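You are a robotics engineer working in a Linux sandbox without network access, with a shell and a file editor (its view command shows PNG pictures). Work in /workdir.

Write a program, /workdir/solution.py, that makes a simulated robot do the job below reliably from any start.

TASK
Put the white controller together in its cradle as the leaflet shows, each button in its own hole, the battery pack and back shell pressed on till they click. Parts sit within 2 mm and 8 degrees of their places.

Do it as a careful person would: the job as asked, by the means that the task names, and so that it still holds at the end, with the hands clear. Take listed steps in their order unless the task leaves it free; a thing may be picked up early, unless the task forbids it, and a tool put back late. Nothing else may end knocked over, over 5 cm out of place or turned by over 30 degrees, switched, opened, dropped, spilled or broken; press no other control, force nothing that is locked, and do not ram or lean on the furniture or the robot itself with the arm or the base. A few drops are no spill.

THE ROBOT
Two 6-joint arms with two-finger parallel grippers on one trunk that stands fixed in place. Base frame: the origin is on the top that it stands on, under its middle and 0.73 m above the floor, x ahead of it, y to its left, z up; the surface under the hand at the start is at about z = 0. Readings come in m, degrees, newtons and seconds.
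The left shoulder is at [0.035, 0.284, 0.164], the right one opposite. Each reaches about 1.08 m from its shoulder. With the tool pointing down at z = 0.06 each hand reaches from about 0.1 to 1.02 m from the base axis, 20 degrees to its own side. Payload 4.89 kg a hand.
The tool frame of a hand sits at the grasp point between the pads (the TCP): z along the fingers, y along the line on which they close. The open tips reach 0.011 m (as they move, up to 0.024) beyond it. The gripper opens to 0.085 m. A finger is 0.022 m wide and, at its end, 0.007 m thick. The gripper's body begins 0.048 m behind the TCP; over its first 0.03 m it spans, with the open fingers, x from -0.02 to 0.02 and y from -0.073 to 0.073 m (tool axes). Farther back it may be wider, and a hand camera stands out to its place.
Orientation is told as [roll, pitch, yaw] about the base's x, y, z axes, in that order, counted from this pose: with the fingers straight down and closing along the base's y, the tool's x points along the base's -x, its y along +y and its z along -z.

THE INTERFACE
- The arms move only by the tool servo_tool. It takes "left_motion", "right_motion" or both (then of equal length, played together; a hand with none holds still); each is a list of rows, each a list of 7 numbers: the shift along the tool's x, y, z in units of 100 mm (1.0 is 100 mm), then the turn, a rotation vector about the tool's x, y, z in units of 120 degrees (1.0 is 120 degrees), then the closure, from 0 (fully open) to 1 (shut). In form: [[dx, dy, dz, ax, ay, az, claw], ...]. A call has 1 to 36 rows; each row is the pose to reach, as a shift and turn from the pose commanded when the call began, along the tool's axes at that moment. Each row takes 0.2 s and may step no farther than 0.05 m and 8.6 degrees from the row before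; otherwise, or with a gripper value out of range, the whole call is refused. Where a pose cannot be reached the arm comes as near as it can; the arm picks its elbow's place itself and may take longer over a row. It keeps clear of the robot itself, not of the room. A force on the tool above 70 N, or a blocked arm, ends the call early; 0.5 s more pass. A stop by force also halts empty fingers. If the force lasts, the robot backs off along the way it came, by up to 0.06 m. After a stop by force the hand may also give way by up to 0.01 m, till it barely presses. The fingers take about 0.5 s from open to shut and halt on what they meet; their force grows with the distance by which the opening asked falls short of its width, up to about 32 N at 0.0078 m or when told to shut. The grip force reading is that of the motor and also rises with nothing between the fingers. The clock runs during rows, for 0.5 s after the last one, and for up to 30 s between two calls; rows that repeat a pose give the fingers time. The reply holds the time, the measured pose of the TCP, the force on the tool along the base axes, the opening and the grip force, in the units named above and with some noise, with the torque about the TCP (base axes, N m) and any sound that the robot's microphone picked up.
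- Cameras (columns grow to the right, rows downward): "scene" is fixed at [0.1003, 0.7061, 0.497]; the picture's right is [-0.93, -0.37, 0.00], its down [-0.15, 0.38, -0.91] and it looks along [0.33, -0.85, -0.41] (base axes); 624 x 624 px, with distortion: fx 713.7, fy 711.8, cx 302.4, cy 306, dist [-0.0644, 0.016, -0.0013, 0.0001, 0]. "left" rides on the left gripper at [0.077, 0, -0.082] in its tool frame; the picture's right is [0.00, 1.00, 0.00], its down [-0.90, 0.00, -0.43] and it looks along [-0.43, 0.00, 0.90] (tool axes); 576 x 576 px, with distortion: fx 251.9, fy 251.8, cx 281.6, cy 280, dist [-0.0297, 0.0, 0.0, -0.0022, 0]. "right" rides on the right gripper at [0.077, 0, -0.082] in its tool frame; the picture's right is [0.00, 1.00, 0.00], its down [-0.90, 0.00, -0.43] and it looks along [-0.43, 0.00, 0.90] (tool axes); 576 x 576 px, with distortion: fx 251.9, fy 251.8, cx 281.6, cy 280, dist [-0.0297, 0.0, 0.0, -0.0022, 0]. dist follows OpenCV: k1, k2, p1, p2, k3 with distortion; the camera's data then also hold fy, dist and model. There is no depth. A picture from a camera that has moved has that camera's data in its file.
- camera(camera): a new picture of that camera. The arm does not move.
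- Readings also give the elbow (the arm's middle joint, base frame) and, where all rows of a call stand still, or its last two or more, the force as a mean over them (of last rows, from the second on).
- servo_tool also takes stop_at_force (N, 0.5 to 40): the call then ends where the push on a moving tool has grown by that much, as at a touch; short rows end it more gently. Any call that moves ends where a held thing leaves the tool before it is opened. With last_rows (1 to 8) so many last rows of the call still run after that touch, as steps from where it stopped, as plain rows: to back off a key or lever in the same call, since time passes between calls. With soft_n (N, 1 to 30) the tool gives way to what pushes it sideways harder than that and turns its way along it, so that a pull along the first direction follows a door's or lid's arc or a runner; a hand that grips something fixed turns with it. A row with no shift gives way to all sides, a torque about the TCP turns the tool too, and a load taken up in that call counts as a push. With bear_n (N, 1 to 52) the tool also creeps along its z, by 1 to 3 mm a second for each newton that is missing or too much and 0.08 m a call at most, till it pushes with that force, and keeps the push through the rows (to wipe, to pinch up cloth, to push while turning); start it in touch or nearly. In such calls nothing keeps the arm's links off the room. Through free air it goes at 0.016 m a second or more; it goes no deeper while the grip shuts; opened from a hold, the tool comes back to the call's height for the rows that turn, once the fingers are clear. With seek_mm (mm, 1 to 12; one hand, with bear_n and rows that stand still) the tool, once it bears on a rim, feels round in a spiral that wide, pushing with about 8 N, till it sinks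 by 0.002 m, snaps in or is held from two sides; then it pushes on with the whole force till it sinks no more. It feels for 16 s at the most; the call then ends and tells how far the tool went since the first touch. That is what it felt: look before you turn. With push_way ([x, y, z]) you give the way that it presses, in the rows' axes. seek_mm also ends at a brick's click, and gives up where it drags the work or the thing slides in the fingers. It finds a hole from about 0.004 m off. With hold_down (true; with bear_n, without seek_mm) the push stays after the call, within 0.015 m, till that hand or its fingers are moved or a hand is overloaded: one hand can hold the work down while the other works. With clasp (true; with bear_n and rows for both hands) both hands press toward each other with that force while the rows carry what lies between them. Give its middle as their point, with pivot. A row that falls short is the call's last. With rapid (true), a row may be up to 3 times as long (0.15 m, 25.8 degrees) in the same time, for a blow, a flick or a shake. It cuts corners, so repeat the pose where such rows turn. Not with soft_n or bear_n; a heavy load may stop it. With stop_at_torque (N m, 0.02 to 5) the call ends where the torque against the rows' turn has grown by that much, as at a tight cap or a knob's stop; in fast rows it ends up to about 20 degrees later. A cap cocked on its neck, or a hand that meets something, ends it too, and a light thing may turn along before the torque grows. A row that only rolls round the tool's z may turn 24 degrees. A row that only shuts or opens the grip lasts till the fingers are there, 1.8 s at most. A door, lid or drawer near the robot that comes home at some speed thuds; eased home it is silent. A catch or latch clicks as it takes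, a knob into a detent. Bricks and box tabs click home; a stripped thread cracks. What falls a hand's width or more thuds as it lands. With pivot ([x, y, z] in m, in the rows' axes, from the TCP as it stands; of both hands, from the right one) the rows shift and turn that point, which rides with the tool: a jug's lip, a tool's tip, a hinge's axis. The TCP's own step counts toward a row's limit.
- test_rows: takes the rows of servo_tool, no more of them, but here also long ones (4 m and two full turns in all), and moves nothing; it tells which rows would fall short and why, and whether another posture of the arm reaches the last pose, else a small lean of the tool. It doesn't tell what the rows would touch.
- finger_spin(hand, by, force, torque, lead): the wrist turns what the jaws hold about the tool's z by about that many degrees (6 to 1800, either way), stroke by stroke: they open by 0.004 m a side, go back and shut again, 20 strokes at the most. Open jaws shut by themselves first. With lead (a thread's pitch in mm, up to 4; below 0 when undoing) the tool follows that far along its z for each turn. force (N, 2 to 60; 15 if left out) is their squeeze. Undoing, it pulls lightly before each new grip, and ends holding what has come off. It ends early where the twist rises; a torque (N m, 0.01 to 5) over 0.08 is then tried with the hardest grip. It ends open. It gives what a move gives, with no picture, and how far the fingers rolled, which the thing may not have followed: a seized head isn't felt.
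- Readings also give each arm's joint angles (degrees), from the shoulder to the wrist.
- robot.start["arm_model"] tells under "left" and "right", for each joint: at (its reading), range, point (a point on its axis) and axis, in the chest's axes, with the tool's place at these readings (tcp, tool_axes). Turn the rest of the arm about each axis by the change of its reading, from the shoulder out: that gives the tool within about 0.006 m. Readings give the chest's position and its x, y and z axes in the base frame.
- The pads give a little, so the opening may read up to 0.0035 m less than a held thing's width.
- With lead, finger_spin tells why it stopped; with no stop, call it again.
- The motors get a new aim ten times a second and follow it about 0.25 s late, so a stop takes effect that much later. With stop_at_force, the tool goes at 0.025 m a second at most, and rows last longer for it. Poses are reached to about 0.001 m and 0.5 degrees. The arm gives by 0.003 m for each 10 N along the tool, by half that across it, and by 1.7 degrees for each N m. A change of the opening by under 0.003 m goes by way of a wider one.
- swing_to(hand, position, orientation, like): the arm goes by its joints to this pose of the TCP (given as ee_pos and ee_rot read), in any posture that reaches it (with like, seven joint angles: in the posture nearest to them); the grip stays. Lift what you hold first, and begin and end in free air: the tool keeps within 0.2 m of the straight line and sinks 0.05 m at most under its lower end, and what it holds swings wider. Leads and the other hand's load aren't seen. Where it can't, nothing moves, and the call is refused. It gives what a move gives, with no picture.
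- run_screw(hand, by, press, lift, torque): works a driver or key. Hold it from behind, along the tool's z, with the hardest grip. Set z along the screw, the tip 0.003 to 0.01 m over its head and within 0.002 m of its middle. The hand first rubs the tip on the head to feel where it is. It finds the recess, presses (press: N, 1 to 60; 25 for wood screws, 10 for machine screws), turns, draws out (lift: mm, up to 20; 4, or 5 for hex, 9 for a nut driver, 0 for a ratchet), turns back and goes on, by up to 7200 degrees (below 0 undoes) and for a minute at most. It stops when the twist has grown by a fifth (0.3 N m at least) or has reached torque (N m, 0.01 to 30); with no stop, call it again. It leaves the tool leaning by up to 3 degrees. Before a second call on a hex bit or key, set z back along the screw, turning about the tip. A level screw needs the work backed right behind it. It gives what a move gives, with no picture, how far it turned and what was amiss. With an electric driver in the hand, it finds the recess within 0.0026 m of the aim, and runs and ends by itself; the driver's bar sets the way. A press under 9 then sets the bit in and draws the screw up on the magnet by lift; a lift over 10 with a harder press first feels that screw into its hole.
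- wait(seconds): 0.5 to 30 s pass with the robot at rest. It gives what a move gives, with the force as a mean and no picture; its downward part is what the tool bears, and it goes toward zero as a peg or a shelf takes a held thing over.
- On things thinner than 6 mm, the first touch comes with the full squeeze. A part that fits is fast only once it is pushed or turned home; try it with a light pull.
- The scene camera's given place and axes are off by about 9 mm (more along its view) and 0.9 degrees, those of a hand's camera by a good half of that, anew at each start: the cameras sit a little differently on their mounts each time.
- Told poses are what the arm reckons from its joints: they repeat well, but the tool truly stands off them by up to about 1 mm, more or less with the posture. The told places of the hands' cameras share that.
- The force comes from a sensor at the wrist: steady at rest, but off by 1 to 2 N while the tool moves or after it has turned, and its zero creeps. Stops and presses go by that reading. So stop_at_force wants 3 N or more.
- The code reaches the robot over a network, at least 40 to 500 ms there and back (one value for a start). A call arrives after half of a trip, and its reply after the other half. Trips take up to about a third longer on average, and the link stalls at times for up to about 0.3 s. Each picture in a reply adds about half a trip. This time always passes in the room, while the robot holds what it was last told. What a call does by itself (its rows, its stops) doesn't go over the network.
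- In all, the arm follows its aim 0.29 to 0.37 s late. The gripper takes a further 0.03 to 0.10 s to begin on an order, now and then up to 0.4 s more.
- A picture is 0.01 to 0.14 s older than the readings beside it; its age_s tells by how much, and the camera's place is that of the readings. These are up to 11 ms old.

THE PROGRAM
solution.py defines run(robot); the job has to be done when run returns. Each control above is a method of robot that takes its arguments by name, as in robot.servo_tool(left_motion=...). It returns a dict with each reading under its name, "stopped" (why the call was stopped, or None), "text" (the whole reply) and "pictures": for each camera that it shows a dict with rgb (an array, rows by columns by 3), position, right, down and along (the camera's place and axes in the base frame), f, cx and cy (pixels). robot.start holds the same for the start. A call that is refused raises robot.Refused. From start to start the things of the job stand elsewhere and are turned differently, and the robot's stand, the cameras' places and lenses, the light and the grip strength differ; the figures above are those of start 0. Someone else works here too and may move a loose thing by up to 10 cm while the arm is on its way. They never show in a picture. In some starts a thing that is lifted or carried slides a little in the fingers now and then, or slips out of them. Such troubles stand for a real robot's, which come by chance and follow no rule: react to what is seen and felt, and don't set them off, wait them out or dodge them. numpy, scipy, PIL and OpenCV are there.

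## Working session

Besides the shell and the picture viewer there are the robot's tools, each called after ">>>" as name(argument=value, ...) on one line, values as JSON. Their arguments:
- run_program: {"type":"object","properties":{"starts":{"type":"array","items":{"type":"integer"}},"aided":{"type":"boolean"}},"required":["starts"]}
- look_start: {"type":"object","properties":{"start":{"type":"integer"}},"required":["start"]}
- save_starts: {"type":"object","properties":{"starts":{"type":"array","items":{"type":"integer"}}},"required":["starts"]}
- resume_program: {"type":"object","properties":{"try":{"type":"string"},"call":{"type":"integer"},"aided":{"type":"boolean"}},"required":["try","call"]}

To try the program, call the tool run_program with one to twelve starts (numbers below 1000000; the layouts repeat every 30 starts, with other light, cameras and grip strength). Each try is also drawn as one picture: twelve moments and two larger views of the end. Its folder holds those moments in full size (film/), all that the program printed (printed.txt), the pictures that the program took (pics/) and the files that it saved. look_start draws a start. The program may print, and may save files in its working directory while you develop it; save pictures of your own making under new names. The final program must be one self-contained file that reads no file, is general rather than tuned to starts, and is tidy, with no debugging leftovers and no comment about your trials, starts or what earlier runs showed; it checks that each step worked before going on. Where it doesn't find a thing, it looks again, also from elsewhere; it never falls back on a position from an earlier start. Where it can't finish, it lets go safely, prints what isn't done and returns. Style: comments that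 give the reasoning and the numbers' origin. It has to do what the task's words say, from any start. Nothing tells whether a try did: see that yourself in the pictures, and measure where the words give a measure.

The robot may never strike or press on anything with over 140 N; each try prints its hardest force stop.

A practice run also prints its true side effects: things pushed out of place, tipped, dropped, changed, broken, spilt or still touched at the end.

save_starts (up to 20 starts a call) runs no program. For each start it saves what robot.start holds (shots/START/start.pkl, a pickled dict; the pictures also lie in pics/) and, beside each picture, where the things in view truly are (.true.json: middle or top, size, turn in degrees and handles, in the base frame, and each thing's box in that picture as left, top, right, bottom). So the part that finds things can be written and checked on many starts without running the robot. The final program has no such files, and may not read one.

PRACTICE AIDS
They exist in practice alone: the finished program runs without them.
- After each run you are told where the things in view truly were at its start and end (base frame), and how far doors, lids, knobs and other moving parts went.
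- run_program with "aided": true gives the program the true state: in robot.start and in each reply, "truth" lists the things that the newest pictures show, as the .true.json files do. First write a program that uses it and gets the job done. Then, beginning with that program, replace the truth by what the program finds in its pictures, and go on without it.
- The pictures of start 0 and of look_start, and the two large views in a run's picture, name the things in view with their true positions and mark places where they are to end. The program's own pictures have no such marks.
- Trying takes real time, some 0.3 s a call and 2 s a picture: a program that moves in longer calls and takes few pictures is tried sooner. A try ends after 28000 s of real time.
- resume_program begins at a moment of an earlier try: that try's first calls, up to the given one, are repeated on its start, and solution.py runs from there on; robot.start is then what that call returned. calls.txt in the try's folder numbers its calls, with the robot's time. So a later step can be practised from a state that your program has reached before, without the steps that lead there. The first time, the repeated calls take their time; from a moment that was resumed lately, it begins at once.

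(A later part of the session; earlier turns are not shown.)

```bash
cd /workdir && ls && wc -l src/* && cat src/m0_head.py src/m2_kin.py
```

```text
cases
dev
pics
runs
shots
solution.py
src
start0
v
   179 src/m0_head.py
   138 src/m1_shapes.py
   324 src/m2_kin.py
   205 src/m3_move.py
   289 src/m4_view.py
   180 src/m5_kinds.py
   267 src/m6_fit.py
   299 src/m7_bench.py
   216 src/m8_plan.py
   243 src/m9_job.py
    61 src/x_collect.py
    27 src/x_probe.py
    81 src/x_trace.py
  2509 total
"""Puts the white controller together in its cradle, in the order of the leaflet.

1. The front shell is found, and both hand cameras are calibrated on it. Its frame
   is the work frame: x towards the shoulder keys, y to the left, z = 0 on the table.
2. The loose parts are spotted by colour. Just before it is fetched, each is
   measured by fitting its shape to close pictures.
3. A grip is chosen that fits both where the part lies and where it has to go. A
   part that lies the wrong way up is first stood on a free place of the work board,
   and one that reaches under the shell or the board is drawn out before it is lifted.
4. Over its seat the held part is measured against the shell by both cameras, so
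   that neither a slide in the fingers nor the arm's own error matters. It is
   lowered under a force stop, let go, pressed if it has to click, and looked at.
5. A step that does not work raises a Setback. The hands then come up, the shell is
   looked over, a part that was moved or has fallen is looked for, and the work goes
   on from what is seen. A part that the fingers cannot get round is nudged free.

Lengths are in mm, angles in degrees, forces in N; a pose is a 4 x 4 matrix.
"""
from contextlib import suppress
from dataclasses import dataclass, replace
from functools import cached_property, lru_cache
from heapq import merge
from itertools import islice, product

import cv2
import numpy as np
from numpy.linalg import inv, norm
from scipy.optimize import least_squares
from scipy.spatial import ConvexHull
from scipy.spatial.transform import Rotation


class Setback(Exception):
    """A step did not work; the message tells what was seen or felt."""


# ---------------------------------------------------------------------- geometry

def shift(x=0.0, y=0.0, z=0.0):
    T = np.eye(4)
    T[:3, 3] = x, y, z
    return T


def turn(axis, angle):
    T = np.eye(4)
    T[:3, :3] = Rotation.from_euler(axis, angle, degrees=True).as_matrix()
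    return T


def twist(step, about=(0.0, 0.0, 0.0)):
    """The motion for a shift (step[:3]) and a rotation vector about a point."""
    T = np.eye(4)
    T[:3, :3] = cv2.Rodrigues(np.radians(step[3:]))[0]
    T[:3, 3] = about - T[:3, :3] @ about + step[:3]
    return T


def difference(A, B):
    """Shift and rotation vector that lead from pose B to pose A."""
    rotation = Rotation.from_matrix(A[:3, :3] @ B[:3, :3].T)
    return np.r_[A[:3, 3] - B[:3, 3], rotation.as_rotvec(degrees=True)]


def angle_between(A, B):
    """The angle between the orientations of poses, or of stacks of poses."""
    trace = (A[..., :3, :3] * B[..., :3, :3]).sum((-1, -2))
    return arccos((trace - 1) / 2)


def arccos(c):
    return np.degrees(np.arccos(np.clip(c, -1, 1)))


def unit(v):
    return v / np.maximum(norm(v, axis=-1, keepdims=True), 1e-9)


def placed(T, points):
    """Points (n x 3) carried by a pose, or by each of a stack of poses."""
    return points @ T[..., :3, :3].swapaxes(-1, -2) + T[..., None, :3, 3]


def point_of(T, point):
    return T[..., :3, :3] @ np.asarray(point, float) + T[..., :3, 3]


def flattened(T, height):
    """The shift and turn in the table's plane that move a point at this height as T does."""
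    return shift(*point_of(T, (0, 0, height))[:2]) @ turn("z", np.degrees(np.arctan2(T[1, 0], T[0, 0])))


def line(A, B, step, angle=8.0):
    """Poses from A (left out) to B, at most `step` and `angle` apart."""
    d = difference(B, A)
    n = max(1, int(np.ceil(max(norm(d[:3]) / step, norm(d[3:]) / angle))))
    return np.array([twist(d * k / n, A[:3, 3]) @ A for k in range(1, n + 1)])


def box(xs, ys, zs):
    return np.array(list(product(xs, ys, zs)), float)


def prism(outline, zs):
    return np.array([(x, y, z) for x, y in outline for z in zs], float)


def lathe(*profile, at=(0.0, 0.0), sides=28):
    """A turned piece from its (height, radius) pairs."""
    a = np.arange(sides) * 2 * np.pi / sides
    mean = 1 + (np.pi / sides) ** 2 / 3  # gives the polygon the circle's mean radius
    return np.vstack([np.c_[at[0] + mean * r * np.cos(a), at[1] + mean * r * np.sin(a), 0 * a + z]
                      for z, r in profile])


def both_sides(*pieces):
    return [piece * (1, side, 1) for piece in pieces for side in (1, -1)]


class Solid:
    """A union of convex pieces, each given by its corners."""

    def __init__(self, *pieces):
        self.pieces = pieces
        self.hulls = [ConvexHull(piece) for piece in pieces]
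        self.faces = [np.unique(hull.equations.round(5), axis=0) for hull in self.hulls]
        self.planes = np.vstack(self.faces)
        self.first = np.cumsum([0] + [len(f) for f in self.faces[:-1]])
        self.corners = np.vstack(pieces)
        self.splits = np.cumsum([len(piece) for piece in pieces[:-1]], dtype=int)
        self.middle = (self.corners.min(0) + self.corners.max(0)) / 2
        self.radius = norm(self.corners - self.middle, axis=1).max()

    def distance(self, points):
        """How far points are outside (below 0: inside); never too much."""
        height = points @ self.planes[:, :3].T + self.planes[:, 3]
        return np.maximum.reduceat(height, self.first, axis=-1).min(-1)

    def hides(self, eye, points, grow):
        """Whether the solid, grown by so much, cuts the sight line to each point."""
        a = points @ self.planes[:, :3].T + self.planes[:, 3] - grow
        b = eye @ self.planes[:, :3].T + self.planes[:, 3] - grow
        t = a / np.where(a == b, -1e-9, a - b)
        enter = np.maximum.reduceat(np.where(a > b, t, 0), self.first, axis=1)
        leave = np.minimum.reduceat(np.where(a > b, 1, t), self.first, axis=1)
        return (np.maximum(enter, 0) < np.minimum(leave, 1)).any(1)

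    def skin(self, spacing):
        """Points that cover the surface."""
        points = [self.corners]
        for piece, hull in zip(self.pieces, self.hulls):
            for triangle in piece[hull.simplices]:
                n = int(np.ceil(1.5 * norm(triangle - np.roll(triangle, 1, 0), axis=1).max() / spacing))
                i, j = np.triu_indices(n + 1)
                points.append(np.c_[i, j - i, n - j] @ triangle / n)
        points = np.vstack(points)
        keep = np.unique((points / spacing).round(), axis=0, return_index=True)[1]
        return points[keep]

    @cached_property
    def edges(self):
        """Samples of the outer edges: places, directions and both faces' normals."""
        spacing = np.clip(self.radius / 20, 1.0, 3.0)
        rows = []
        for piece, hull in zip(self.pieces, self.hulls):
            for face, k in product(range(len(hull.simplices)), range(3)):
                other = hull.neighbors[face, k]
                n1, n2 = hull.equations[[face, other], :3]
                if other > face and n1 @ n2 < 0.9999:
                    a, b = piece[np.delete(hull.simplices[face], k)]
                    n = max(1, round(norm(b - a) / spacing))
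                    rows += [(a + (b - a) * (i + 0.5) / n, unit(b - a), n1, n2) for i in range(n)]
        at, along, n1, n2 = np.array(rows).transpose(1, 0, 2)
        # Where two pieces join, one of an edge's faces is buried: that is no edge.
        free = np.ones(len(at), bool)
        for n, m in ((n1, n2), (n2, n1)):
            onto_face = unit(n * (n * m).sum(1, keepdims=True) - m)
            free &= self.distance(at + 0.1 * n + 0.05 * onto_face) > 0
        return at[free], along[free], n1[free], n2[free]


# -------------------------------------------------------------------------- arms

OPEN = 85
TOOL_DOWN = np.diag([-1.0, 1.0, -1.0, 1.0])
MIRROR = np.diag([1.0, -1.0, 1.0, 1.0])
# Link lengths, from the joints' points in robot.start["arm_model"].
SHOULDER_Z, UPPER_ARM, FOREARM, WRIST_SIDE, WRIST_OUT, WRIST_TO_TCP = 164, 425, 392, 134, 100, 242
# The joints' ranges less a margin. The fifth is also kept 25 degrees from where the
# wrist is singular, as the arm would swing round fast there.
JOINT_LOW = np.array([-165, -90, 8, -60, 25, -170])
JOINT_HIGH = np.array([165, 105, 157, 265, 155, 170])
# The hand camera on its mount, as given; each is calibrated from there.
CAMERA_MOUNT = shift(77, 0, -82) @ turn("y", -25.5) @ turn("z", 90)


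def chain(a, b, radius, count):
    """Balls (x, y, z, radius) that fill a link from a to b."""
    a, b = np.asarray(a, float)[..., None, :], np.asarray(b, float)[..., None, :]
    centres = a + (b - a) * np.linspace(0, 1, count)[:, None]
    return np.concatenate([centres, np.full_like(centres[..., :1], radius)], -1)


def ball_gap(A, B):
    """The least gap between two sets of balls, for each posture."""
    a, b = A[..., :3], B[..., :3]
    square = (a * a).sum(-1)[..., None] + (b * b).sum(-1)[..., None, :] - 2 * a @ b.swapaxes(-1, -2)
    return (np.sqrt(np.maximum(square, 0)) - A[..., 3:] - B[..., None, :, 3]).min((-1, -2))


# The trunk between the arms, in the base frame: foot, bracket and mast.
TRUNK = np.vstack([chain((0, 0, 0), (0, 0, 25), 52, 2), chain((-100, 0, 98), (62, 0, 98), 28, 7),
                   chain((0, 0, 60), (-115, 0, 550), 26, 18)])


class Arm:
    """One arm's readings and kinematics. All poses are in the work frame."""

    def __init__(self, side, start):
        self.side = side
        self.mirror = MIRROR if side == "left" else np.eye(4)  # the left arm mirrors the right
        x, y, _ = np.array(start["arm_model"][side]["point"][0]) * 1000
        self.shoulder = np.array([x, -abs(y), SHOULDER_Z])
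        self.frame = np.eye(4)  # the work frame in this arm's own reckoning
        self.mount = CAMERA_MOUNT
        self.white = np.full(3, 180.0)  # how its camera shows the shell's plastic
        self.opening = OPEN  # what the fingers were last told
        self.load = None  # the part in the hand
        self.other = None
        self.read(start)

    def read(self, reply):
        self.told = shift(*np.array(reply[self.side + "_ee_pos"]) * 1000)
        self.told[:3, :3] = Rotation.from_euler("xyz", reply[self.side + "_ee_rot"], degrees=True).as_matrix()
        self.told = self.told @ TOOL_DOWN
        self.gap = reply[self.side + "_finger_gap"] * 1000
        self.force = np.array(reply[self.side + "_contact_force"])

    @property
    def pose(self):
        return inv(self.frame) @ self.told

    @property
    def hand(self):
        return gripper(int(np.clip(round(self.gap), 0, OPEN)))

    def joints(self, poses):
        """Joint angles for tool poses, elbow up; NaN where there are none."""
        T = self.mirror @ self.frame @ poses
        x, z = T[..., :3, 0], T[..., :3, 2]
        wrist = T[..., :3, 3] - WRIST_TO_TCP * z - self.shoulder
        with np.errstate(invalid="ignore"):
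            pan = np.arctan2(wrist[..., 1], wrist[..., 0]) - np.arcsin(WRIST_SIDE / norm(wrist[..., :2], axis=-1))
            ahead = np.stack([np.cos(pan), np.sin(pan), 0 * pan], -1)
            aside = np.cross((0, 0, 1), ahead)
            out = unit(np.cross(z, aside))
            end = wrist - WRIST_OUT * out
            far, high = (end * ahead).sum(-1), end[..., 2]
            elbow = np.arccos((far ** 2 + high ** 2 - UPPER_ARM ** 2 - FOREARM ** 2) / (2 * UPPER_ARM * FOREARM))
            lift = np.arctan2(far, high) - np.arctan2(FOREARM * np.sin(elbow), UPPER_ARM + FOREARM * np.cos(elbow))
            bend = np.arctan2(out[..., 2], (out * ahead).sum(-1)) + lift + elbow
            swivel = np.arccos((z * aside).sum(-1))
            roll = np.arctan2((x * np.cross(out, z)).sum(-1), -(x * out).sum(-1))
        return np.degrees(np.stack([pan, lift, elbow, bend, swivel, roll], -1))

    def balls(self, poses):
        """Balls round the foot, the long links, the wrist and the hand, as wide as the robot keeps clear."""
        pan, lift, elbow = np.moveaxis(np.radians(self.joints(poses))[..., :3, None], -2, 0)
        T = self.mirror @ self.frame @ poses
        up = np.array([0.0, 0.0, 1.0])
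        ahead = np.concatenate([np.cos(pan), np.sin(pan), 0 * pan], -1)
        aside = np.cross(up, ahead)
        a = self.shoulder + 0 * ahead
        b = a + UPPER_ARM * (np.sin(lift) * ahead + np.cos(lift) * up)
        c = b + FOREARM * (np.sin(lift + elbow) * ahead + np.cos(lift + elbow) * up)
        wrist = point_of(T, (0, 0, -WRIST_TO_TCP))

        def on_tool(p, q, radius, count):
            return chain(point_of(T, p), point_of(T, q), radius, count)

        groups = ([chain(a * (1, 1, 0), a * (1, 1, 0.2), 78, 2), chain(a * (1, 1, 0.5), a, 64, 3)],
                  [chain(a, a + 145 * aside, 82, 5), chain(a + 138 * aside, b + 138 * aside, 64, 12),
                   chain(b + 145 * aside, b, 64, 4), chain(b + 7 * aside, c + 7 * aside, 46, 12)],
                  [chain(c - 10 * aside, c + WRIST_SIDE * aside, 46, 5), chain(c + WRIST_SIDE * aside, wrist, 47, 4)],
                  [on_tool((0, 0, -255), (0, 0, -85), 44, 6), on_tool((0, -52, -62), (0, 52, -62), 26, 4),
                   on_tool((0, -45, -12), (0, 45, -12), 26, 4), on_tool((55, 0, -120), (84, 0, -100), 28, 2)])
        back = inv(self.frame) @ self.mirror
        groups = [np.concatenate(group, -2) for group in groups]
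        return [np.concatenate([placed(back, g[..., :3]), g[..., 3:]], -1) for g in groups]

    def gap_to_other(self, poses, other_pose):
        return ball_gap(np.concatenate(self.balls(poses)[1:], -2), np.concatenate(self.other.balls(other_pose)))

    def sweep(self, start, goal):
        """Poses along the straight line, with the last joint turning evenly so that it stays in range."""
        roll = self.joints(np.array([start, goal]))[:, 5]
        axis = np.cross(start[:3, 2], goal[:3, 2])
        step = np.r_[goal[:3, 3] - start[:3, 3], unit(axis) * arccos(start[:3, 2] @ goal[:3, 2])]
        shares = np.arange(1, 13) / 12
        poses = np.array([twist(step * s, start[:3, 3]) @ start for s in shares])
        return self.rolled(poses, roll[0] + shares * (roll[1] - roll[0]))

    def rolled(self, poses, rolls):
        """The poses with the last joint at these angles; None if one is out of reach."""
        spins = (rolls - self.joints(poses)[:, 5]) * self.mirror[1, 1]
        return None if np.isnan(spins).any() else [T @ turn("z", spin) for T, spin in zip(poses, spins)]

    def rests(self):
        """Poses out of the other arm's way: beside the board, or high above it."""
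        return [inv(self.frame) @ self.mirror @ shift(*self.shoulder[:2]) @ turn("z", pan)
                @ shift(far, WRIST_SIDE, high) @ self.mirror @ TOOL_DOWN
                for pan, far, high in ((0, 290, 200), (0, 330, 540), (35, 290, 640))]

    def foreign(self, point):
        """A cost for reaching over to the other arm's side."""
        return float(np.clip(point_of(self.mirror @ self.frame, point)[1] / 60, 0, 4))

    def effort(self, poses, start=None):
        """Roughly the seconds that it takes to get to each pose."""
        start = self.pose if start is None else start
        roll = abs(self.joints(poses)[..., 5] - self.joints(start)[..., 5])
        return np.maximum(norm(poses[..., :3, 3] - start[..., :3, 3], axis=-1) / 200,
                          np.maximum(roll, angle_between(poses, start)) / 40)


def paced(poses, step, angle=8.0):
    """Rows at an even pace along a way through poses; the first pose is left out."""
    poses = np.array(poses)
    cost = np.maximum(norm(np.diff(poses[:, :3, 3], axis=0), axis=1) / step,
                      angle_between(poses[1:], poses[:-1]) / angle) + 1e-6
    total = np.r_[0, np.cumsum(cost)]
    rows = []
    for s in np.linspace(0, total[-1], int(np.ceil(total[-1])) + 1)[1:]:
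        k = min(np.searchsorted(total, s), len(cost)) - 1
        share = (s - total[k]) / cost[k]
        rows.append(twist(difference(poses[k + 1], poses[k]) * share, poses[k, :3, 3]) @ poses[k])
    return np.array(rows)


# -------------------------------------------------------------------- free space

class Relief:
    """The height of what stands on the table, in steps of 0.01 mm on a 0.5 mm grid."""

    CELL, STEP = 0.5, 0.01
    LOW, HIGH = np.array([-330, -560]), np.array([450, 560])

    def __init__(self, bodies=(), under=None):
        shape = ((self.HIGH - self.LOW) / self.CELL).astype(int)
        self.height = np.zeros(shape, np.uint16) if under is None else under.height.copy()
        self.grown = {}
        for solid, T in bodies:
            for piece, faces in zip(solid.pieces, solid.faces):
                self._raise(placed(T, piece), faces @ inv(T))

    def _cells(self, points):
        cells = np.rint((points[..., :2] - self.LOW) / self.CELL).astype(np.int32)
        return np.clip(cells, 0, np.array(self.height.shape) - 1)

    def _raise(self, corners, faces):
        cells = self._cells(corners)
        low, high = cells.min(0), cells.max(0) + 1
        cover = np.zeros(high - low, np.uint8)
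        cv2.fillConvexPoly(cover, cv2.convexHull((cells - low)[:, ::-1].astype(np.int32)), 1)
        x, y = (np.arange(low[k], high[k]) * self.CELL + self.LOW[k] for k in (0, 1))
        top = np.full(cover.shape, corners[:, 2].max())
        for a, b, c, d in faces[faces[:, 2] > 0.2]:
            top = np.minimum(top, -(a * x[:, None] + b * y + d) / c)
        patch = self.height[low[0]:high[0], low[1]:high[1]]
        np.maximum(patch, (top.clip(0) / self.STEP).round().astype(np.uint16) * cover, out=patch)

    def under(self, points, margin=0.0):
        """The greatest height within the margin of each point; for a margin below 0, the least."""
        if margin not in self.grown:
            size = 2 * round(abs(margin) / self.CELL) + 1
            around = cv2.getStructuringElement(cv2.MORPH_ELLIPSE if margin < 10 else cv2.MORPH_RECT, (size, size))
            self.grown[margin] = (cv2.erode if margin < 0 else cv2.dilate)(self.height, around)
        cells = self._cells(points)
        return self.grown[margin][cells[..., 0], cells[..., 1]] * self.STEP

    def room(self, poses, points, margin):
        """For each pose, how far the points could sink before one meets something."""
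        rooms = [np.zeros(0)]
        for k in range(0, len(poses), 200):
            at = placed(poses[k:k + 200], points)
            rooms.append((at[..., 2] - self.under(at, margin)).min(-1))
        return np.concatenate(rooms)


class Space:
    """Where the arms may go. The robot keeps clear of itself but not of the room."""

    CLEAR = 54.0  # no loose part reaches this high, wherever it may have been put
    ROOMY = 12.0
    WALLS = (400.0, 620.0)  # how far the bench's corner leaves room ahead and to the right

    def __init__(self):
        self.parts = []
        self.furnish(None)

    def furnish(self, leaflet, board=np.eye(4)):
        """Sets up what stays where it is, given two poses; with None, nothing of it has been found yet."""
        self.leaflet, self.board = leaflet, board
        shell = [(solid, np.eye(4)) for solid in (SHELL_FLOOR, SHELL_RIBS, SHELL_WALLS)]
        self.fixtures = [] if leaflet is None else [(BOARD, board), (HOLDERS, board), (LEAFLET, leaflet), *shell]
        self.fixed = Relief(self.fixtures)
        self.skyline = self.skyline_of = None

    def bodies(self, but=()):
        return [(part.kind.solid, part.pose) for part in self.parts if part not in but and part.pose is not None]

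    def relief(self, *but):
        return Relief(self.bodies(but), self.fixed)

    def covered(self, part):
        """Whether another part lies over this one."""
        points = placed(part.pose, part.kind.skin)
        over = self.relief(part).under(points, -1.0)
        own = Relief([(part.kind.solid, part.pose)], self.fixed).under(points, 1.0)
        return (over > own + 1).sum() > 3

    def over_board(self, points, margin=0.0):
        return BOARD.distance(placed(inv(self.board), points) * (1, 1, 0) + (0, 0, 1)) < margin

    def beneath(self, points, margin):
        """Whether points lie under the shell, or under the edge of the work board, which stands clear of the table."""
        z = points[..., 2]
        return (over_shell(points, margin) & (z < FLOOR)) | (self.over_board(points, margin) & (z < BOARD_TOP - 4))

    def screens(self, *but):
        """All that may hide something, as (solid, pose, grown by)."""
        return [(*fixture, -0.4) for fixture in self.fixtures] + [(*body, 0.0) for body in self.bodies(but)]

    def slack(self, arm, poses):
        """For each pose, the links' least gap to the room and the robot; below 0 if out of reach."""
        q = arm.joints(poses)
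        slack = np.nan_to_num(self.ROOMY + 3 * np.minimum(q - JOINT_LOW, JOINT_HIGH - q).min(-1), nan=-99.0)
        good = slack > 0
        if good.any():
            foot, links, wrist, hand = arm.balls(poses[good])
            moving = np.concatenate([links, wrist, hand], 1)
            trunk = np.c_[placed(inv(arm.frame), TRUNK[:, :3]), TRUNK[:, 3]]
            upper = np.concatenate([links[:, 8:], wrist, hand[:, :4]], 1)  # the relief sees to the rest
            gaps = [slack[good], ball_gap(hand, np.concatenate([foot, links], 1)), ball_gap(moving, trunk),
                    ball_gap(wrist, np.concatenate([foot, links[:, :17]], 1)),
                    (upper[..., 2] - upper[..., 3]).min(1) - self.CLEAR]
            if self.leaflet is not None:
                gaps += [(LEAFLET.distance(placed(inv(self.leaflet), upper[..., :3])) - upper[..., 3]).min(1),
                         self.WALLS[0] - (moving[..., 0] + moving[..., 3]).max(1),
                         self.WALLS[1] + (moving[..., 1] - moving[..., 3]).min(1)]
            slack[good] = np.min(gaps, 0)
        return slack

    def usable(self, arm, poses, others=None):
        """Whether each pose is well in reach, with the other arm in one of the given poses or at rest."""
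        good = self.slack(arm, poses) > self.ROOMY
        if good.any():
            gaps = [arm.gap_to_other(poses[good], rest) for rest in others or arm.other.rests()]
            good[good] = np.max(gaps, 0) > self.ROOMY + 3
        return good

    def aloft(self, poses, points, margin=6.0):
        """How far the points stay above all that is known and all that may lie about."""
        tall = [(solid, T) for solid, T in self.bodies() if placed(T, solid.corners)[:, 2].max() > self.CLEAR - 3]
        if self.skyline_of != (key := [T.tobytes() for _, T in tall]):
            self.skyline, self.skyline_of = Relief(tall, self.fixed), key
        lowest = (poses[:, 2, :3] @ points.T).min(1) + poses[:, 2, 3]
        return np.minimum(self.skyline.room(poses, points, margin) - 4, lowest - self.CLEAR)

    def ways(self, arm, goal, points, other_pose):
        """Yields ways through free air, the lowest and most direct first."""
        ends = np.array([arm.pose, goal])
        # An end that is a little tight itself must not rule out every way.
        height = min(0.0, self.aloft(ends, points).min()) - 0.5
        slack = min(5.0, self.slack(arm, ends).min() - 1)
        gaps = arm.gap_to_other(ends, other_pose)
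        apart = min(self.ROOMY, gaps.min() - 1)
        for stops in self._detours(arm, *ends) if gaps[1] > -8 else ():
            stops = [ends[0], *stops, goal]
            legs = [arm.sweep(a, b) for a, b in zip(stops, stops[1:])]
            if all(legs):
                way = [ends[0]] + [T for leg in legs for T in leg]
                probe = paced(way, 12.0, 6.0)
                if (self.slack(arm, probe).min() >= slack and self.aloft(probe, points).min() >= height
                        and arm.gap_to_other(probe, other_pose).min() >= apart):
                    yield way

    @staticmethod
    def _detours(arm, start, goal):
        yield []
        for lift in (12, 30, 70, 140):
            top = min(start[2, 3], goal[2, 3]) + lift
            yield [shift(z=top - T[2, 3]) @ T for T in (start, goal) if T[2, 3] < top]
        # Otherwise the hand is turned, upright, at a place with more room.
        random = np.random.default_rng(0)
        rolls = arm.joints(np.array([start, goal]))[:, 5]
        for _ in range(25):
            share = random.uniform(0.2, 1.0)
            roomy = point_of(inv(arm.frame) @ arm.mirror, random.uniform((230, -220, 120), (360, 0, 300)))
            stops = np.array([shift(*(T[:3, 3] + share * (roomy - T[:3, 3]))) @ TOOL_DOWN for T in (start, goal)])
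            stops = arm.rolled(stops, rolls)
            if stops:
                yield stops
```

```bash
cd /workdir && cat src/m3_move.py src/m8_plan.py
```

```text
# ------------------------------------------------------------------------ motion

def sight_poses():
    """Tool poses that have the origin in the clear part of the picture, and the way to the camera."""
    poses, outward = [], []
    # `off` is the sight line's angle from the tool's z: 25.5 is the picture's middle.
    for yaw, lean, off in product(range(0, 360, 15), (-45, -30, -15, 0, 12, 24, 36), (-2, 10, 22, 32)):
        T = turn("z", yaw) @ turn("y", -lean) @ TOOL_DOWN
        poses.append(T @ shift(*-CAMERA_MOUNT[:3, 3]))
        outward.append(-(T @ turn("y", -off))[:3, 2])
    return np.array(poses), np.array(outward)


SIGHT_POSES, SIGHT_LINES = sight_poses()


class Rig:
    """Moves the two arms and takes their pictures."""

    def __init__(self, robot):
        self.robot = robot
        self.space = Space()
        self.arms = left, right = Arm("left", robot.start), Arm("right", robot.start)
        left.other, right.other = right, left
        self.time = 0.0

    def ask(self, control, **arguments):
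        """Calls one of the robot's controls, and listens for the catches."""
        try:
            reply = getattr(self.robot, control)(**arguments)
        except self.robot.Refused as refusal:
            raise Setback(f"a call was refused: {refusal}") from refusal
        heard = "".join(text for text in reply["text"].splitlines() if text.startswith("heard"))
        # Both parts that click sit at the origin. A snap is the lowest open one's; a pop is the topmost shut one's.
        poses = {part: part.pose for part in self.space.parts}
        poses |= {arm.load: arm.pose @ arm.load.in_hand for arm in self.arms if arm.load}
        there = [part for part, T in poses.items() if part.kind.presses and T is not None and norm(T[:2, 3]) < 10]
        for part in [part for part in there if not part.clicked][:1]:
            part.clicked = "snap" in heard or "click" in heard
        for part in [part for part in there if part.clicked][-1:]:
            part.clicked = "pop" not in heard
        return reply

    @staticmethod
    def rows(arm, origin, poses):
        """The servo's rows for poses. Past half a turn, rotation vectors count on instead of flipping."""
        claw = float(np.clip(1 - arm.opening / OPEN, 0, 1))
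        rows, last = [], np.zeros(3)
        for T in poses:
            step = difference(inv(origin) @ T, np.eye(4))
            last = min(step[3:], step[3:] - 360 * unit(step[3:]), key=lambda v: norm(v - last))
            rows.append([*(step[:3] / 100).tolist(), *(last / 120).tolist(), claw])
        return {arm.side + "_motion": rows}

    def run(self, arm, poses, opening=None, **options):
        """Plays poses as rows; gives the last reply, which is the one that stopped, if any did."""
        if opening is not None:
            arm.opening = opening
        origin, poses = arm.pose, np.array(poses)
        while len(poses):
            count = np.argmax(np.r_[angle_between(poses[:36], origin) > 170, True])
            reply = self.ask("servo_tool", **self.rows(arm, origin, poses[:count]), **options)
            self.time = reply["time_s"] - self.robot.start["time_s"]
            for each in self.arms:
                each.read(reply)
            trace_reply(arm, reply)
            if arm.load is not None and arm.opening == 0 and arm.gap < 3:
                raise Setback(f"the {arm.load.kind.name} has left the fingers")
            origin, poses = poses[count - 1], poses[count:]
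            if reply["stopped"] or norm(arm.pose[:3, 3] - origin[:3, 3]) > 10:
                break
        return reply

    def confirmed(self, arm, poses):
        """Where the model finds little room, the robot itself is asked whether it would get through."""
        poses = np.array(poses)
        if min(self.space.slack(arm, poses).min(), arm.gap_to_other(poses, arm.other.pose).min()) > 28:
            return True
        some = poses[np.unique(np.linspace(0, len(poses) - 1, 36).round().astype(int))]
        return "fall short" not in self.ask("test_rows", **self.rows(arm, arm.pose, some))["text"]

    def fingers(self, arm, opening):
        return self.run(arm, [arm.pose], opening)

    def slide(self, arm, goal, step=20.0, opening=None, **options):
        """A short straight move. The repeated row lets the arm, 0.35 s late, come to rest."""
        return self.run(arm, [*line(arm.pose, goal, step), goal], opening, **options)

    def lower(self, arm, goal, slow=3.0, force=5.0):
        """Down to a pose under a force stop, gently for the last mm; gives how far above it the hand ended."""
        near = shift(z=np.clip(arm.pose[2, 3] - goal[2, 3] - 1, 0, slow)) @ goal
        self.run(arm, [*line(arm.pose, near, 5.0), *line(near, goal, 1.2), goal], stop_at_force=force)
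        trace('lower', difference(arm.pose, goal), arm.force)
        return arm.pose[2, 3] - goal[2, 3]

    def trim(self, arm, goal):
        """The servo rounds its aim to a mm; asking again gets the nearest place that it can reach."""
        for _ in range(3):
            if abs(arm.pose[:2, 3] - goal[:2, 3]).max() > 0.55:
                self.run(arm, [goal, goal])

    def above(self, arm, pose, opening=None):
        """The pose, raised until the hand and its load are in free air."""
        return shift(z=max(0.0, 1.5 - self.space.aloft(pose[None], self.bulk(arm, opening))[0])) @ pose

    def rise(self, arm, opening=None):
        """Straight up into free air, slowly at first. An arm that was pressing ends short, and goes on."""
        for _ in range(4):
            top = self.above(arm, arm.pose, opening)
            height = top[2, 3] - arm.pose[2, 3]
            if height < 2.5:
                return
            clear = shift(z=min(9.0, height - 1)) @ arm.pose
            self.run(arm, [*line(arm.pose, clear, 3.0), *line(clear, top, 12.0), top])
        raise Setback(f"the {arm.side} hand does not come up")

    def bulk(self, arm, opening=None):
        """Points on the hand and on what it holds, in the tool frame."""
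        hands = [arm.hand] if opening is None else [arm.hand, gripper(round(opening))]
        points = [p for hand in hands for p in (hand.body_points, hand.fingers.corners, hand.finger_points[::6])]
        if arm.load is not None:
            # It may swivel between the pads on the way.
            swivels = [twist([0, 0, 0, 0, angle, 0], (0, 0, tip_reach(arm.gap))) for angle in (-6, 6)]
            points += [placed(swivel @ arm.load.in_hand, arm.load.kind.skin) for swivel in swivels]
        return np.vstack(points)

    def go(self, arm, goal, opening=None, then=()):
        """Goes to a pose, with the other arm left where it is; False if there is no way."""
        if opening is not None:  # the tips reach 13 mm farther as they shut, and they are quicker than the arm
            self.rise(arm, opening)
        ways = self.space.ways(arm, goal, self.bulk(arm, opening), arm.other.pose)
        for way in islice(ways, 3):
            poses = [*paced(way, 45.0 if arm.load is None else 35.0), goal]
            if self.confirmed(arm, [*poses, *then]):
                reply = self.run(arm, poses, opening)
                miss = difference(goal, arm.pose)
                if reply["stopped"] or norm(miss[:3]) > 6 or norm(miss[3:]) > 3:
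                    raise Setback(f"the {arm.side} arm ended {norm(miss[:3]):.0f} mm short: {reply['stopped']}")
                return True
        return False

    def make_room(self, arm, poses):
        """Takes the other arm away if it is near any of these poses."""
        poses, rests = np.array(poses), arm.other.rests()
        now = arm.gap_to_other(poses, arm.other.pose).min()
        gaps = [min(arm.gap_to_other(poses, rest).min(), 30) for rest in rests]
        for k in np.argsort(np.negative(gaps), kind="stable") if now < 15 else ():
            if gaps[k] > now + 1 and self.go(arm.other, rests[k]):
                break

    def travel(self, arm, goal, opening=None, then=()):
        """Through free air to a pose; the other arm makes room, also for the poses that will follow."""
        self.make_room(arm, [goal, *then])
        return self.go(arm, goal, opening, then) or any(
            self.send_away(arm.other, rest) and self.go(arm, goal, opening, then) for rest in arm.other.rests())

    def send_away(self, arm, rest):
        """Takes an arm to a rest. Where the arms are crossed, the other has to leave first."""
        return self.go(arm, rest) or any(self.go(arm.other, own) and self.go(arm, rest) for own in arm.other.rests())

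    def viewpoints(self, arm, targets, distance, slant, taken=(), screens=(), beside=False):
        """Yields (cost, arm, pose) that show some points, the best first and each unlike those before.

        The sight line should be `slant` from the vertical, well apart from those already taken and not
        cut by screens. With `beside`, there must be room for the other arm where it is.
        """
        fit = abs(arccos(SIGHT_LINES[:, 2]) - slant) / 12 + arm.foreign(targets[0])
        for outward in taken:
            fit = fit + np.maximum(0, 55 - arccos(SIGHT_LINES @ outward)) / 7
        poses, costs = [], []
        for factor in (1.0, 1.2, 1.45, 1.75, 2.1):
            T = SIGHT_POSES.copy()
            T[:, :3, 3] += targets.mean(0) + SIGHT_LINES * distance * factor
            poses.append(T)
            costs.append(fit + 5 * np.log(factor) + 0.5 * np.nan_to_num(arm.effort(T), nan=99.0))
        poses, costs = np.concatenate(poses), np.concatenate(costs)
        points, waiting, given = self.bulk(arm, OPEN), [], []
        batches = np.array_split(np.argsort(costs), 60)
        for batch in batches:
            bound = np.inf if batch is batches[-1] else costs[batch[-1]]  # no later pose is cheaper
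            batch = batch[self.space.aloft(poses[batch], points, 10.0) > 1]
            batch = batch[self.space.usable(arm, poses[batch], [arm.other.pose] if beside else None)]
            if len(batch):
                eyes = point_of(poses[batch], CAMERA_MOUNT[:3, 3])
                for target in targets:
                    hidden = [solid.hides(point_of(inv(T), target), placed(inv(T), eyes), grow)
                              for solid, T, grow in screens]
                    costs[batch] += 9 / len(targets) * np.any(hidden, 0)
                costs[batch] += np.maximum(0, 35 - self.space.slack(arm, poses[batch])) / 15
            waiting = sorted([*waiting, *batch], key=lambda k: costs[k])
            while waiting and costs[waiting[0]] <= bound:
                k = waiting.pop(0)
                if all(angle_between(poses[k], T) + norm(poses[k, :3, 3] - T[:3, 3]) / 2 > 40 for T in given):
                    given.append(poses[k])
                    yield costs[k], arm, poses[k]

    def aim(self, arms, targets, distance, slant, eyes=(), screens=(), beside=False):
        """Brings the better placed camera to bear, from another side than the given eyes; gives its arm or None."""
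        targets = np.atleast_2d(targets).astype(float)
        taken = [unit(eye - targets.mean(0)) for eye in eyes]
        options = [self.viewpoints(arm, targets, distance, slant, taken, screens, beside) for arm in arms]
        best = islice(merge(*options, key=lambda option: option[0]), 8)
        return next((arm for _, arm, T in best if (self.go if beside else self.travel)(arm, T, OPEN)), None)


# ------------------------------------------------------------------------ planning

@dataclass
class Stance:
    """Where a hand stands to take or to let go a part, and how wide its fingers may open there."""

    cost: float
    arm: Arm = None
    tool: np.ndarray = None
    opening: float = 0.0
    width: float = 0.0


@dataclass
class Site:
    """Poses of a part that are all as good, what stands round them, and how the hand may meet it there."""

    poses: np.ndarray
    relief: Relief
    lean: float = 56.0
    drop: float = 0.0  # how far above them it may be let go
    seat: int = None
    tried: tuple = ()  # (arm, tool pose) that are better not used again
    grazing: bool = False  # whether the fingers may graze what stands round it


class Planner:
    """Chooses grips, and places to put parts."""

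    # From roomy to tight: the gap beside an open finger, the margin round it, and what that costs.
    FITS = ((6.0, 2.0, 0.0), (3.5, 1.0, 0.8), (2.0, 0.5, 2.5))
    # A part sits in the fingers up to 1.5 mm from where it was planned. Then the hand may stand
    # higher by as much, and the fingers may open less and graze a neighbour.
    LEEWAY, GRAZING = 1.5, (1.2, -1.0, 5.0)
    AWKWARD = 11.0  # rather than take a part at this cost, it is first moved to a free place

    def __init__(self, rig):
        self.arms, self.space = rig.arms, rig.space

    def arms_for(self, part):
        """The arm on the part's side, then the other."""
        return sorted(self.arms, key=lambda arm: arm.foreign(part.middle))

    def stances(self, arm, grip, site, limit=np.inf, leeway=0.0):
        """The best stance at a site for each of a grip's tool poses; it may be higher by the leeway."""
        best = [Stance(np.inf)] * len(grip.tools)
        first = site.poses @ grip.tools[0]
        lean = arccos(-first[:, 2, 2])
        costs = (lean / 18) ** 1.5 + 8 * abs(first[:, 2, 1])
        for each, tool in site.tried:
            costs += (each is arm) * (0.5 + 1.5 * (angle_between(first, tool) < 25))
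        if site.drop:  # a hand's camera on the other arm's side keeps that arm from looking on
            costs += np.maximum(0, first[:, 1, 0] * arm.mirror[1, 1]) + 0.5 * arm.foreign(site.poses[0, :3, 3])
        ks = np.flatnonzero((lean < site.lean + 4 * leeway) & (costs < limit))
        ks = ks[self.space.usable(arm, first[ks])]
        ks = ks[self.space.slack(arm, shift(z=Space.CLEAR) @ first[ks]) > 5]  # the hand comes and goes from above
        costs[ks] += 0.3 * arm.effort(first[ks])
        if leeway and norm((first - arm.pose)[:, :2, 3], axis=1).min() < 15:
            costs += 3 * (angle_between(first, arm.pose) > 10)  # turning away would call for measuring again
        for k in ks[np.argsort(costs[ks])]:
            tools = site.poses[k] @ grip.tools
            for gap, margin, price in (*self.FITS, self.GRAZING) if leeway or site.grazing else self.FITS:
                js = np.flatnonzero([stance.cost > costs[k] + price for stance in best])
                shut, wide = gripper(round(grip.width)), gripper(round(grip.width + 2 * gap))
                raised = np.zeros(len(tools))
                for points, aside, under in ((wide.fingers.corners, margin, 0.7), (wide.finger_points, margin, 0.7),
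                                             (shut.finger_points, margin, 0.7), (wide.body_points, 6.0, 3.0)):
                    raised[js] = np.maximum(raised[js], under - site.relief.room(tools[js], points, aside))
                    js = js[raised[js] <= site.drop + leeway]
                for j in js:
                    cost = costs[k] + price + 0.8 * raised[j]
                    if cost < best[j].cost:
                        best[j] = Stance(cost, arm, shift(z=raised[j]) @ tools[j], grip.width + 2 * gap, grip.width)
        return best

    @staticmethod
    def free_places(part, relief):
        """On each half of the work board, a new place to stand a part with room for the hand round it."""
        radius, height = part.kind.solid.radius, relief.height[::8, ::8] * Relief.STEP
        xy = np.stack(np.indices(height.shape), -1) * 8 * Relief.CELL + Relief.LOW
        inside = np.minimum(xy - BOARD.corners[0, :2], BOARD.corners[-1, :2] - xy).min(-1)
        room = cv2.distanceTransform((height < BOARD_TOP + 0.1).astype(np.uint8), cv2.DIST_L2, 5) * 8 * Relief.CELL
        for side in (1, -1):
            merit = np.minimum(room - radius, 35) - 0.1 * norm(xy - (0, 190 * side), axis=-1)
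            merit[(inside < min(radius + 15, 70)) | (room < radius) | (xy[..., 1] * side < 100)] = -np.inf
            merit -= 30 * (norm(xy - part.last_seen[:2], axis=-1) < 40)
            if merit.max() > -np.inf:
                yield xy.reshape(-1, 2)[merit.argmax()]

    def turnable(self, poses):
        """Of a lying part's poses, those in which a hand can lean to the side of its top, to stand it up next."""
        good = poses[:, 2, 2] > 0.9
        for arm, half in product(self.arms, (0, 180)) if not good.all() else ():
            hand = turn("y", 50) @ turn("z", half) @ TOOL_DOWN @ shift(z=-tip_reach(0))
            good |= self.space.usable(arm, np.array(
                [shift(*T[:3, 3]) @ turn("z", np.degrees(np.arctan2(T[1, 2], T[0, 2]))) @ hand for T in poses]))
        return poses[good] if good.any() else poses

    def sites(self, part, pose, relief, due):
        """Yields where to take a part, as lists of sites: to a seat, else upright onto the board, else any way."""
        kind = part.kind
        if due:
            filled = [other.seat for other in self.space.parts if other.kind is kind and other is not part]
            yield [Site(seat @ kind.alike, relief, lean=26.0, drop=kind.drop, seat=k)
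                   for k, seat in enumerate(kind.seats) if k not in filled]
        places = list(self.free_places(part, relief))
        rests = [(kind.all_round(tilt, side, 30), 2.0 if tilt else 1.0) for tilt, side in [(0, 0), *kind.rests]
                 if tilt <= 90]
        # From upside down the hand cannot lean that far: the part is let go aslant, and topples onto its side.
        rests += [(kind.all_round(tilt, side, 30), 3.0) for tilt in (110, 130) for side in kind.sides
                  if tilt < arccos(pose[2, 2]) - 15]
        # A part that has slid deep into the fingers can only be let fall for the last mm, as it is.
        as_it_is = np.array([turn("z", yaw) @ shift(*-pose[:3, 3]) @ pose for yaw in range(0, 360, 30)])
        for turned, drop in [*rests, (as_it_is, 20.0)]:
            turned = ((turned @ shift(*-kind.solid.middle))[:, None] @ kind.alike).reshape(-1, 4, 4)
            height = BOARD_TOP - placed(turned[0], kind.solid.corners)[:, 2].min()
            yield [Site(self.turnable(shift(*place, height) @ turned), relief, drop=drop) for place in places]

    def plan(self, part, due, grazing=False):
        """How to take a part so that it can be put where it is best wanted; None if the fingers have no room."""
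        if self.space.covered(part) and part.setbacks < 3:
            return None
        relief = self.space.relief(part)
        here, awkward = Site(part.pose @ part.kind.alike, relief, tried=part.tried, grazing=grazing), []
        takes = (take for arm, grip in product(self.arms, part.kind.grips) for take in self.stances(arm, grip, here))
        if not any(take.arm for take in takes):
            return None
        for sites in self.sites(part, part.pose, relief, due):
            take = self.best_take(part, here, sites)
            if take.cost < self.AWKWARD + part.moves:  # if moving it doesn't help, it has to do
                return take
            awkward.append(take)
        return next((take for take in awkward if take.arm), None)

    def best_take(self, part, here, sites):
        """The stance for the cheapest of all ways to take a part and put it at one of the sites."""
        least, choice = np.inf, Stance(np.inf)
        for arm, grip in product(self.arms_for(part), sorted(part.kind.grips, key=lambda grip: grip.tools[0, 2, 2])):
            limit = least - arm.foreign(part.middle) - grip.costs[0]
            takes = self.stances(arm, grip, here, limit)
            limit -= min(take.cost for take in takes) if np.isfinite(limit) else 0
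            for site in sites if any(take.arm for take in takes) else ():
                for take, put, cost in zip(takes, self.stances(arm, grip, site, limit), grip.costs):
                    if (total := take.cost + put.cost + cost + arm.foreign(part.middle)) < least:
                        least, choice = total, replace(take, cost=take.cost + cost)
                        trace_plan(choice, put, cost, site)
        return choice

    def way_out(self, part, arm, pose):
        """The shift that draws a gripped part from under the shell or the board, lest it lift them; or None."""
        points = placed(pose, part.kind.skin)
        in_a_hole = over_shell(part.kind.middle(pose)) and points[:, 2].max() > FLOOR
        if in_a_hole or not self.space.beneath(points, 2.0).any():  # its place may be off by that much
            return None
        relief, ways = self.space.relief(part), []
        for yaw in range(0, 360, 15):  # each way runs 1 mm above the ground, until the part is 4 mm clear
            steps = np.array([shift(*point_of(turn("z", yaw), (far, 0, 1))) for far in range(2, 62, 2)])
            steps = steps[:1 + self.space.beneath(placed(steps, points), 4.0).any(1).sum()]
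            rooms = np.array([HOLDERS.distance(placed(inv(self.space.board) @ steps, points)).min(1),
                              relief.room(steps @ arm.pose, arm.hand.finger_points, 0.5),
                              relief.room(steps @ arm.pose, arm.hand.body_points, 6.0)])
            ways.append((len(steps) - 5 * rooms.clip(-3, 0).sum(), steps[-1]))  # short, and rubbing on nothing
        return min(ways, key=lambda way: way[0])[1]

    def neighbours(self, part):
        """The loose parts that may be in the way of the fingers, the nearest first."""
        gaps = {other: other.kind.solid.distance(placed(inv(other.pose) @ part.pose, part.kind.skin)).min()
                for other in self.space.parts if other is not part and other.pose is not None and other.seat is None}
        return sorted((other for other in gaps if gaps[other] < 25), key=gaps.get)

    def drags(self, part, relief):
        """Motions that would help a part: into a seat if it is nearly there, or else to where it has more room."""
        kind = part.kind
        for seat in kind.seats:
            distance, angle = kind.apart(part.pose, seat)
            if distance < 6 and angle < 25:
                # The turn that lays its x axis along the seat's, in the nearest of the ways that are alike.
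                period = 360 / kind.turns
                yaw = period / 2 - (np.degrees(np.arctan2(part.pose[1, 0], part.pose[0, 0])) + period / 2) % period
                return [twist(np.r_[kind.middle(seat) - part.middle, 0, 0, yaw], part.middle)]
        ways = np.array([point_of(turn("z", yaw), (1, 0, 0)) for yaw in range(0, 360, 30)])
        around = np.vstack([(kind.solid.radius + gap) * ways for gap in (-3, 1, 5, 9, 13)]) + part.middle

        def crowding(way):
            rooms = relief.room(np.array([shift(*far * way) @ part.pose for far in (0, 3, 6, 9)]), kind.skin, -0.5)
            walls = np.clip(relief.under(around + 12 * way, 2.0) - part.middle[2] + 4, 0, 8)
            in_vain = sum(norm(place - part.middle) < 4 and way @ other > 0.8 for place, other in part.drawn)
            return in_vain, walls.mean() + rooms[0] - rooms.mean()

        return [shift(*14 * way) for way in sorted(ways, key=crowding)[:5]]

    def nudge(self, part):
        """How to draw a part along with the shut fingers on its top: a stance and a motion, or None."""
        relief, own, hand = self.space.relief(part), Relief([(part.kind.solid, part.pose)]), gripper(0)
        choices = spread((165, 12), (24, 3), (12, 7), (9, 7))
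        tools = np.array([shift(*part.middle) @ turn("z", yaw) @ shift(x, y) @ turn("y", lean) @ TOOL_DOWN
                          @ shift(z=-tip_reach(0)) for yaw, lean, x, y in choices])
        tools[:, 2, 3] -= own.room(tools, hand.finger_points, 0.0)
        # The fingers must bear well inside its outline, where it is high and level.
        bear = own.room(tools, hand.finger_points, -1.5) < 0.6
        bear &= point_of(tools, (0, 0, tip_reach(0)))[:, 2] > part.middle[2]
        tools, costs = tools[bear], abs(choices[bear]) @ (0, 0.05, 0.1, 0.1)
        for motion, arm in product(self.drags(part, relief), self.arms_for(part)):
            room = np.min([relief.room(T @ tools, points, margin) for T in (np.eye(4), *line(np.eye(4), motion, 7.0))
                           for points, margin in ((hand.finger_points, 1.0), (hand.body_points, 6.0))], 0)
            if len(ks := np.flatnonzero((room > 1.0) & self.space.usable(arm, tools))):
                k = ks[np.argmin(costs[ks] - 0.5 * room[ks].clip(0, 3) + 0.3 * arm.effort(tools[ks]))]
                return Stance(costs[k], arm, tools[k]), motion
        return None

    def best_put(self, arm, sites):
        grip = Grip(arm.gap, inv(arm.load.in_hand)[None], [0.0])
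        return min(((self.stances(arm, grip, site, leeway=self.LEEWAY)[0], site) for site in sites),
                   key=lambda pair: pair[0].cost, default=(Stance(np.inf), None))
```

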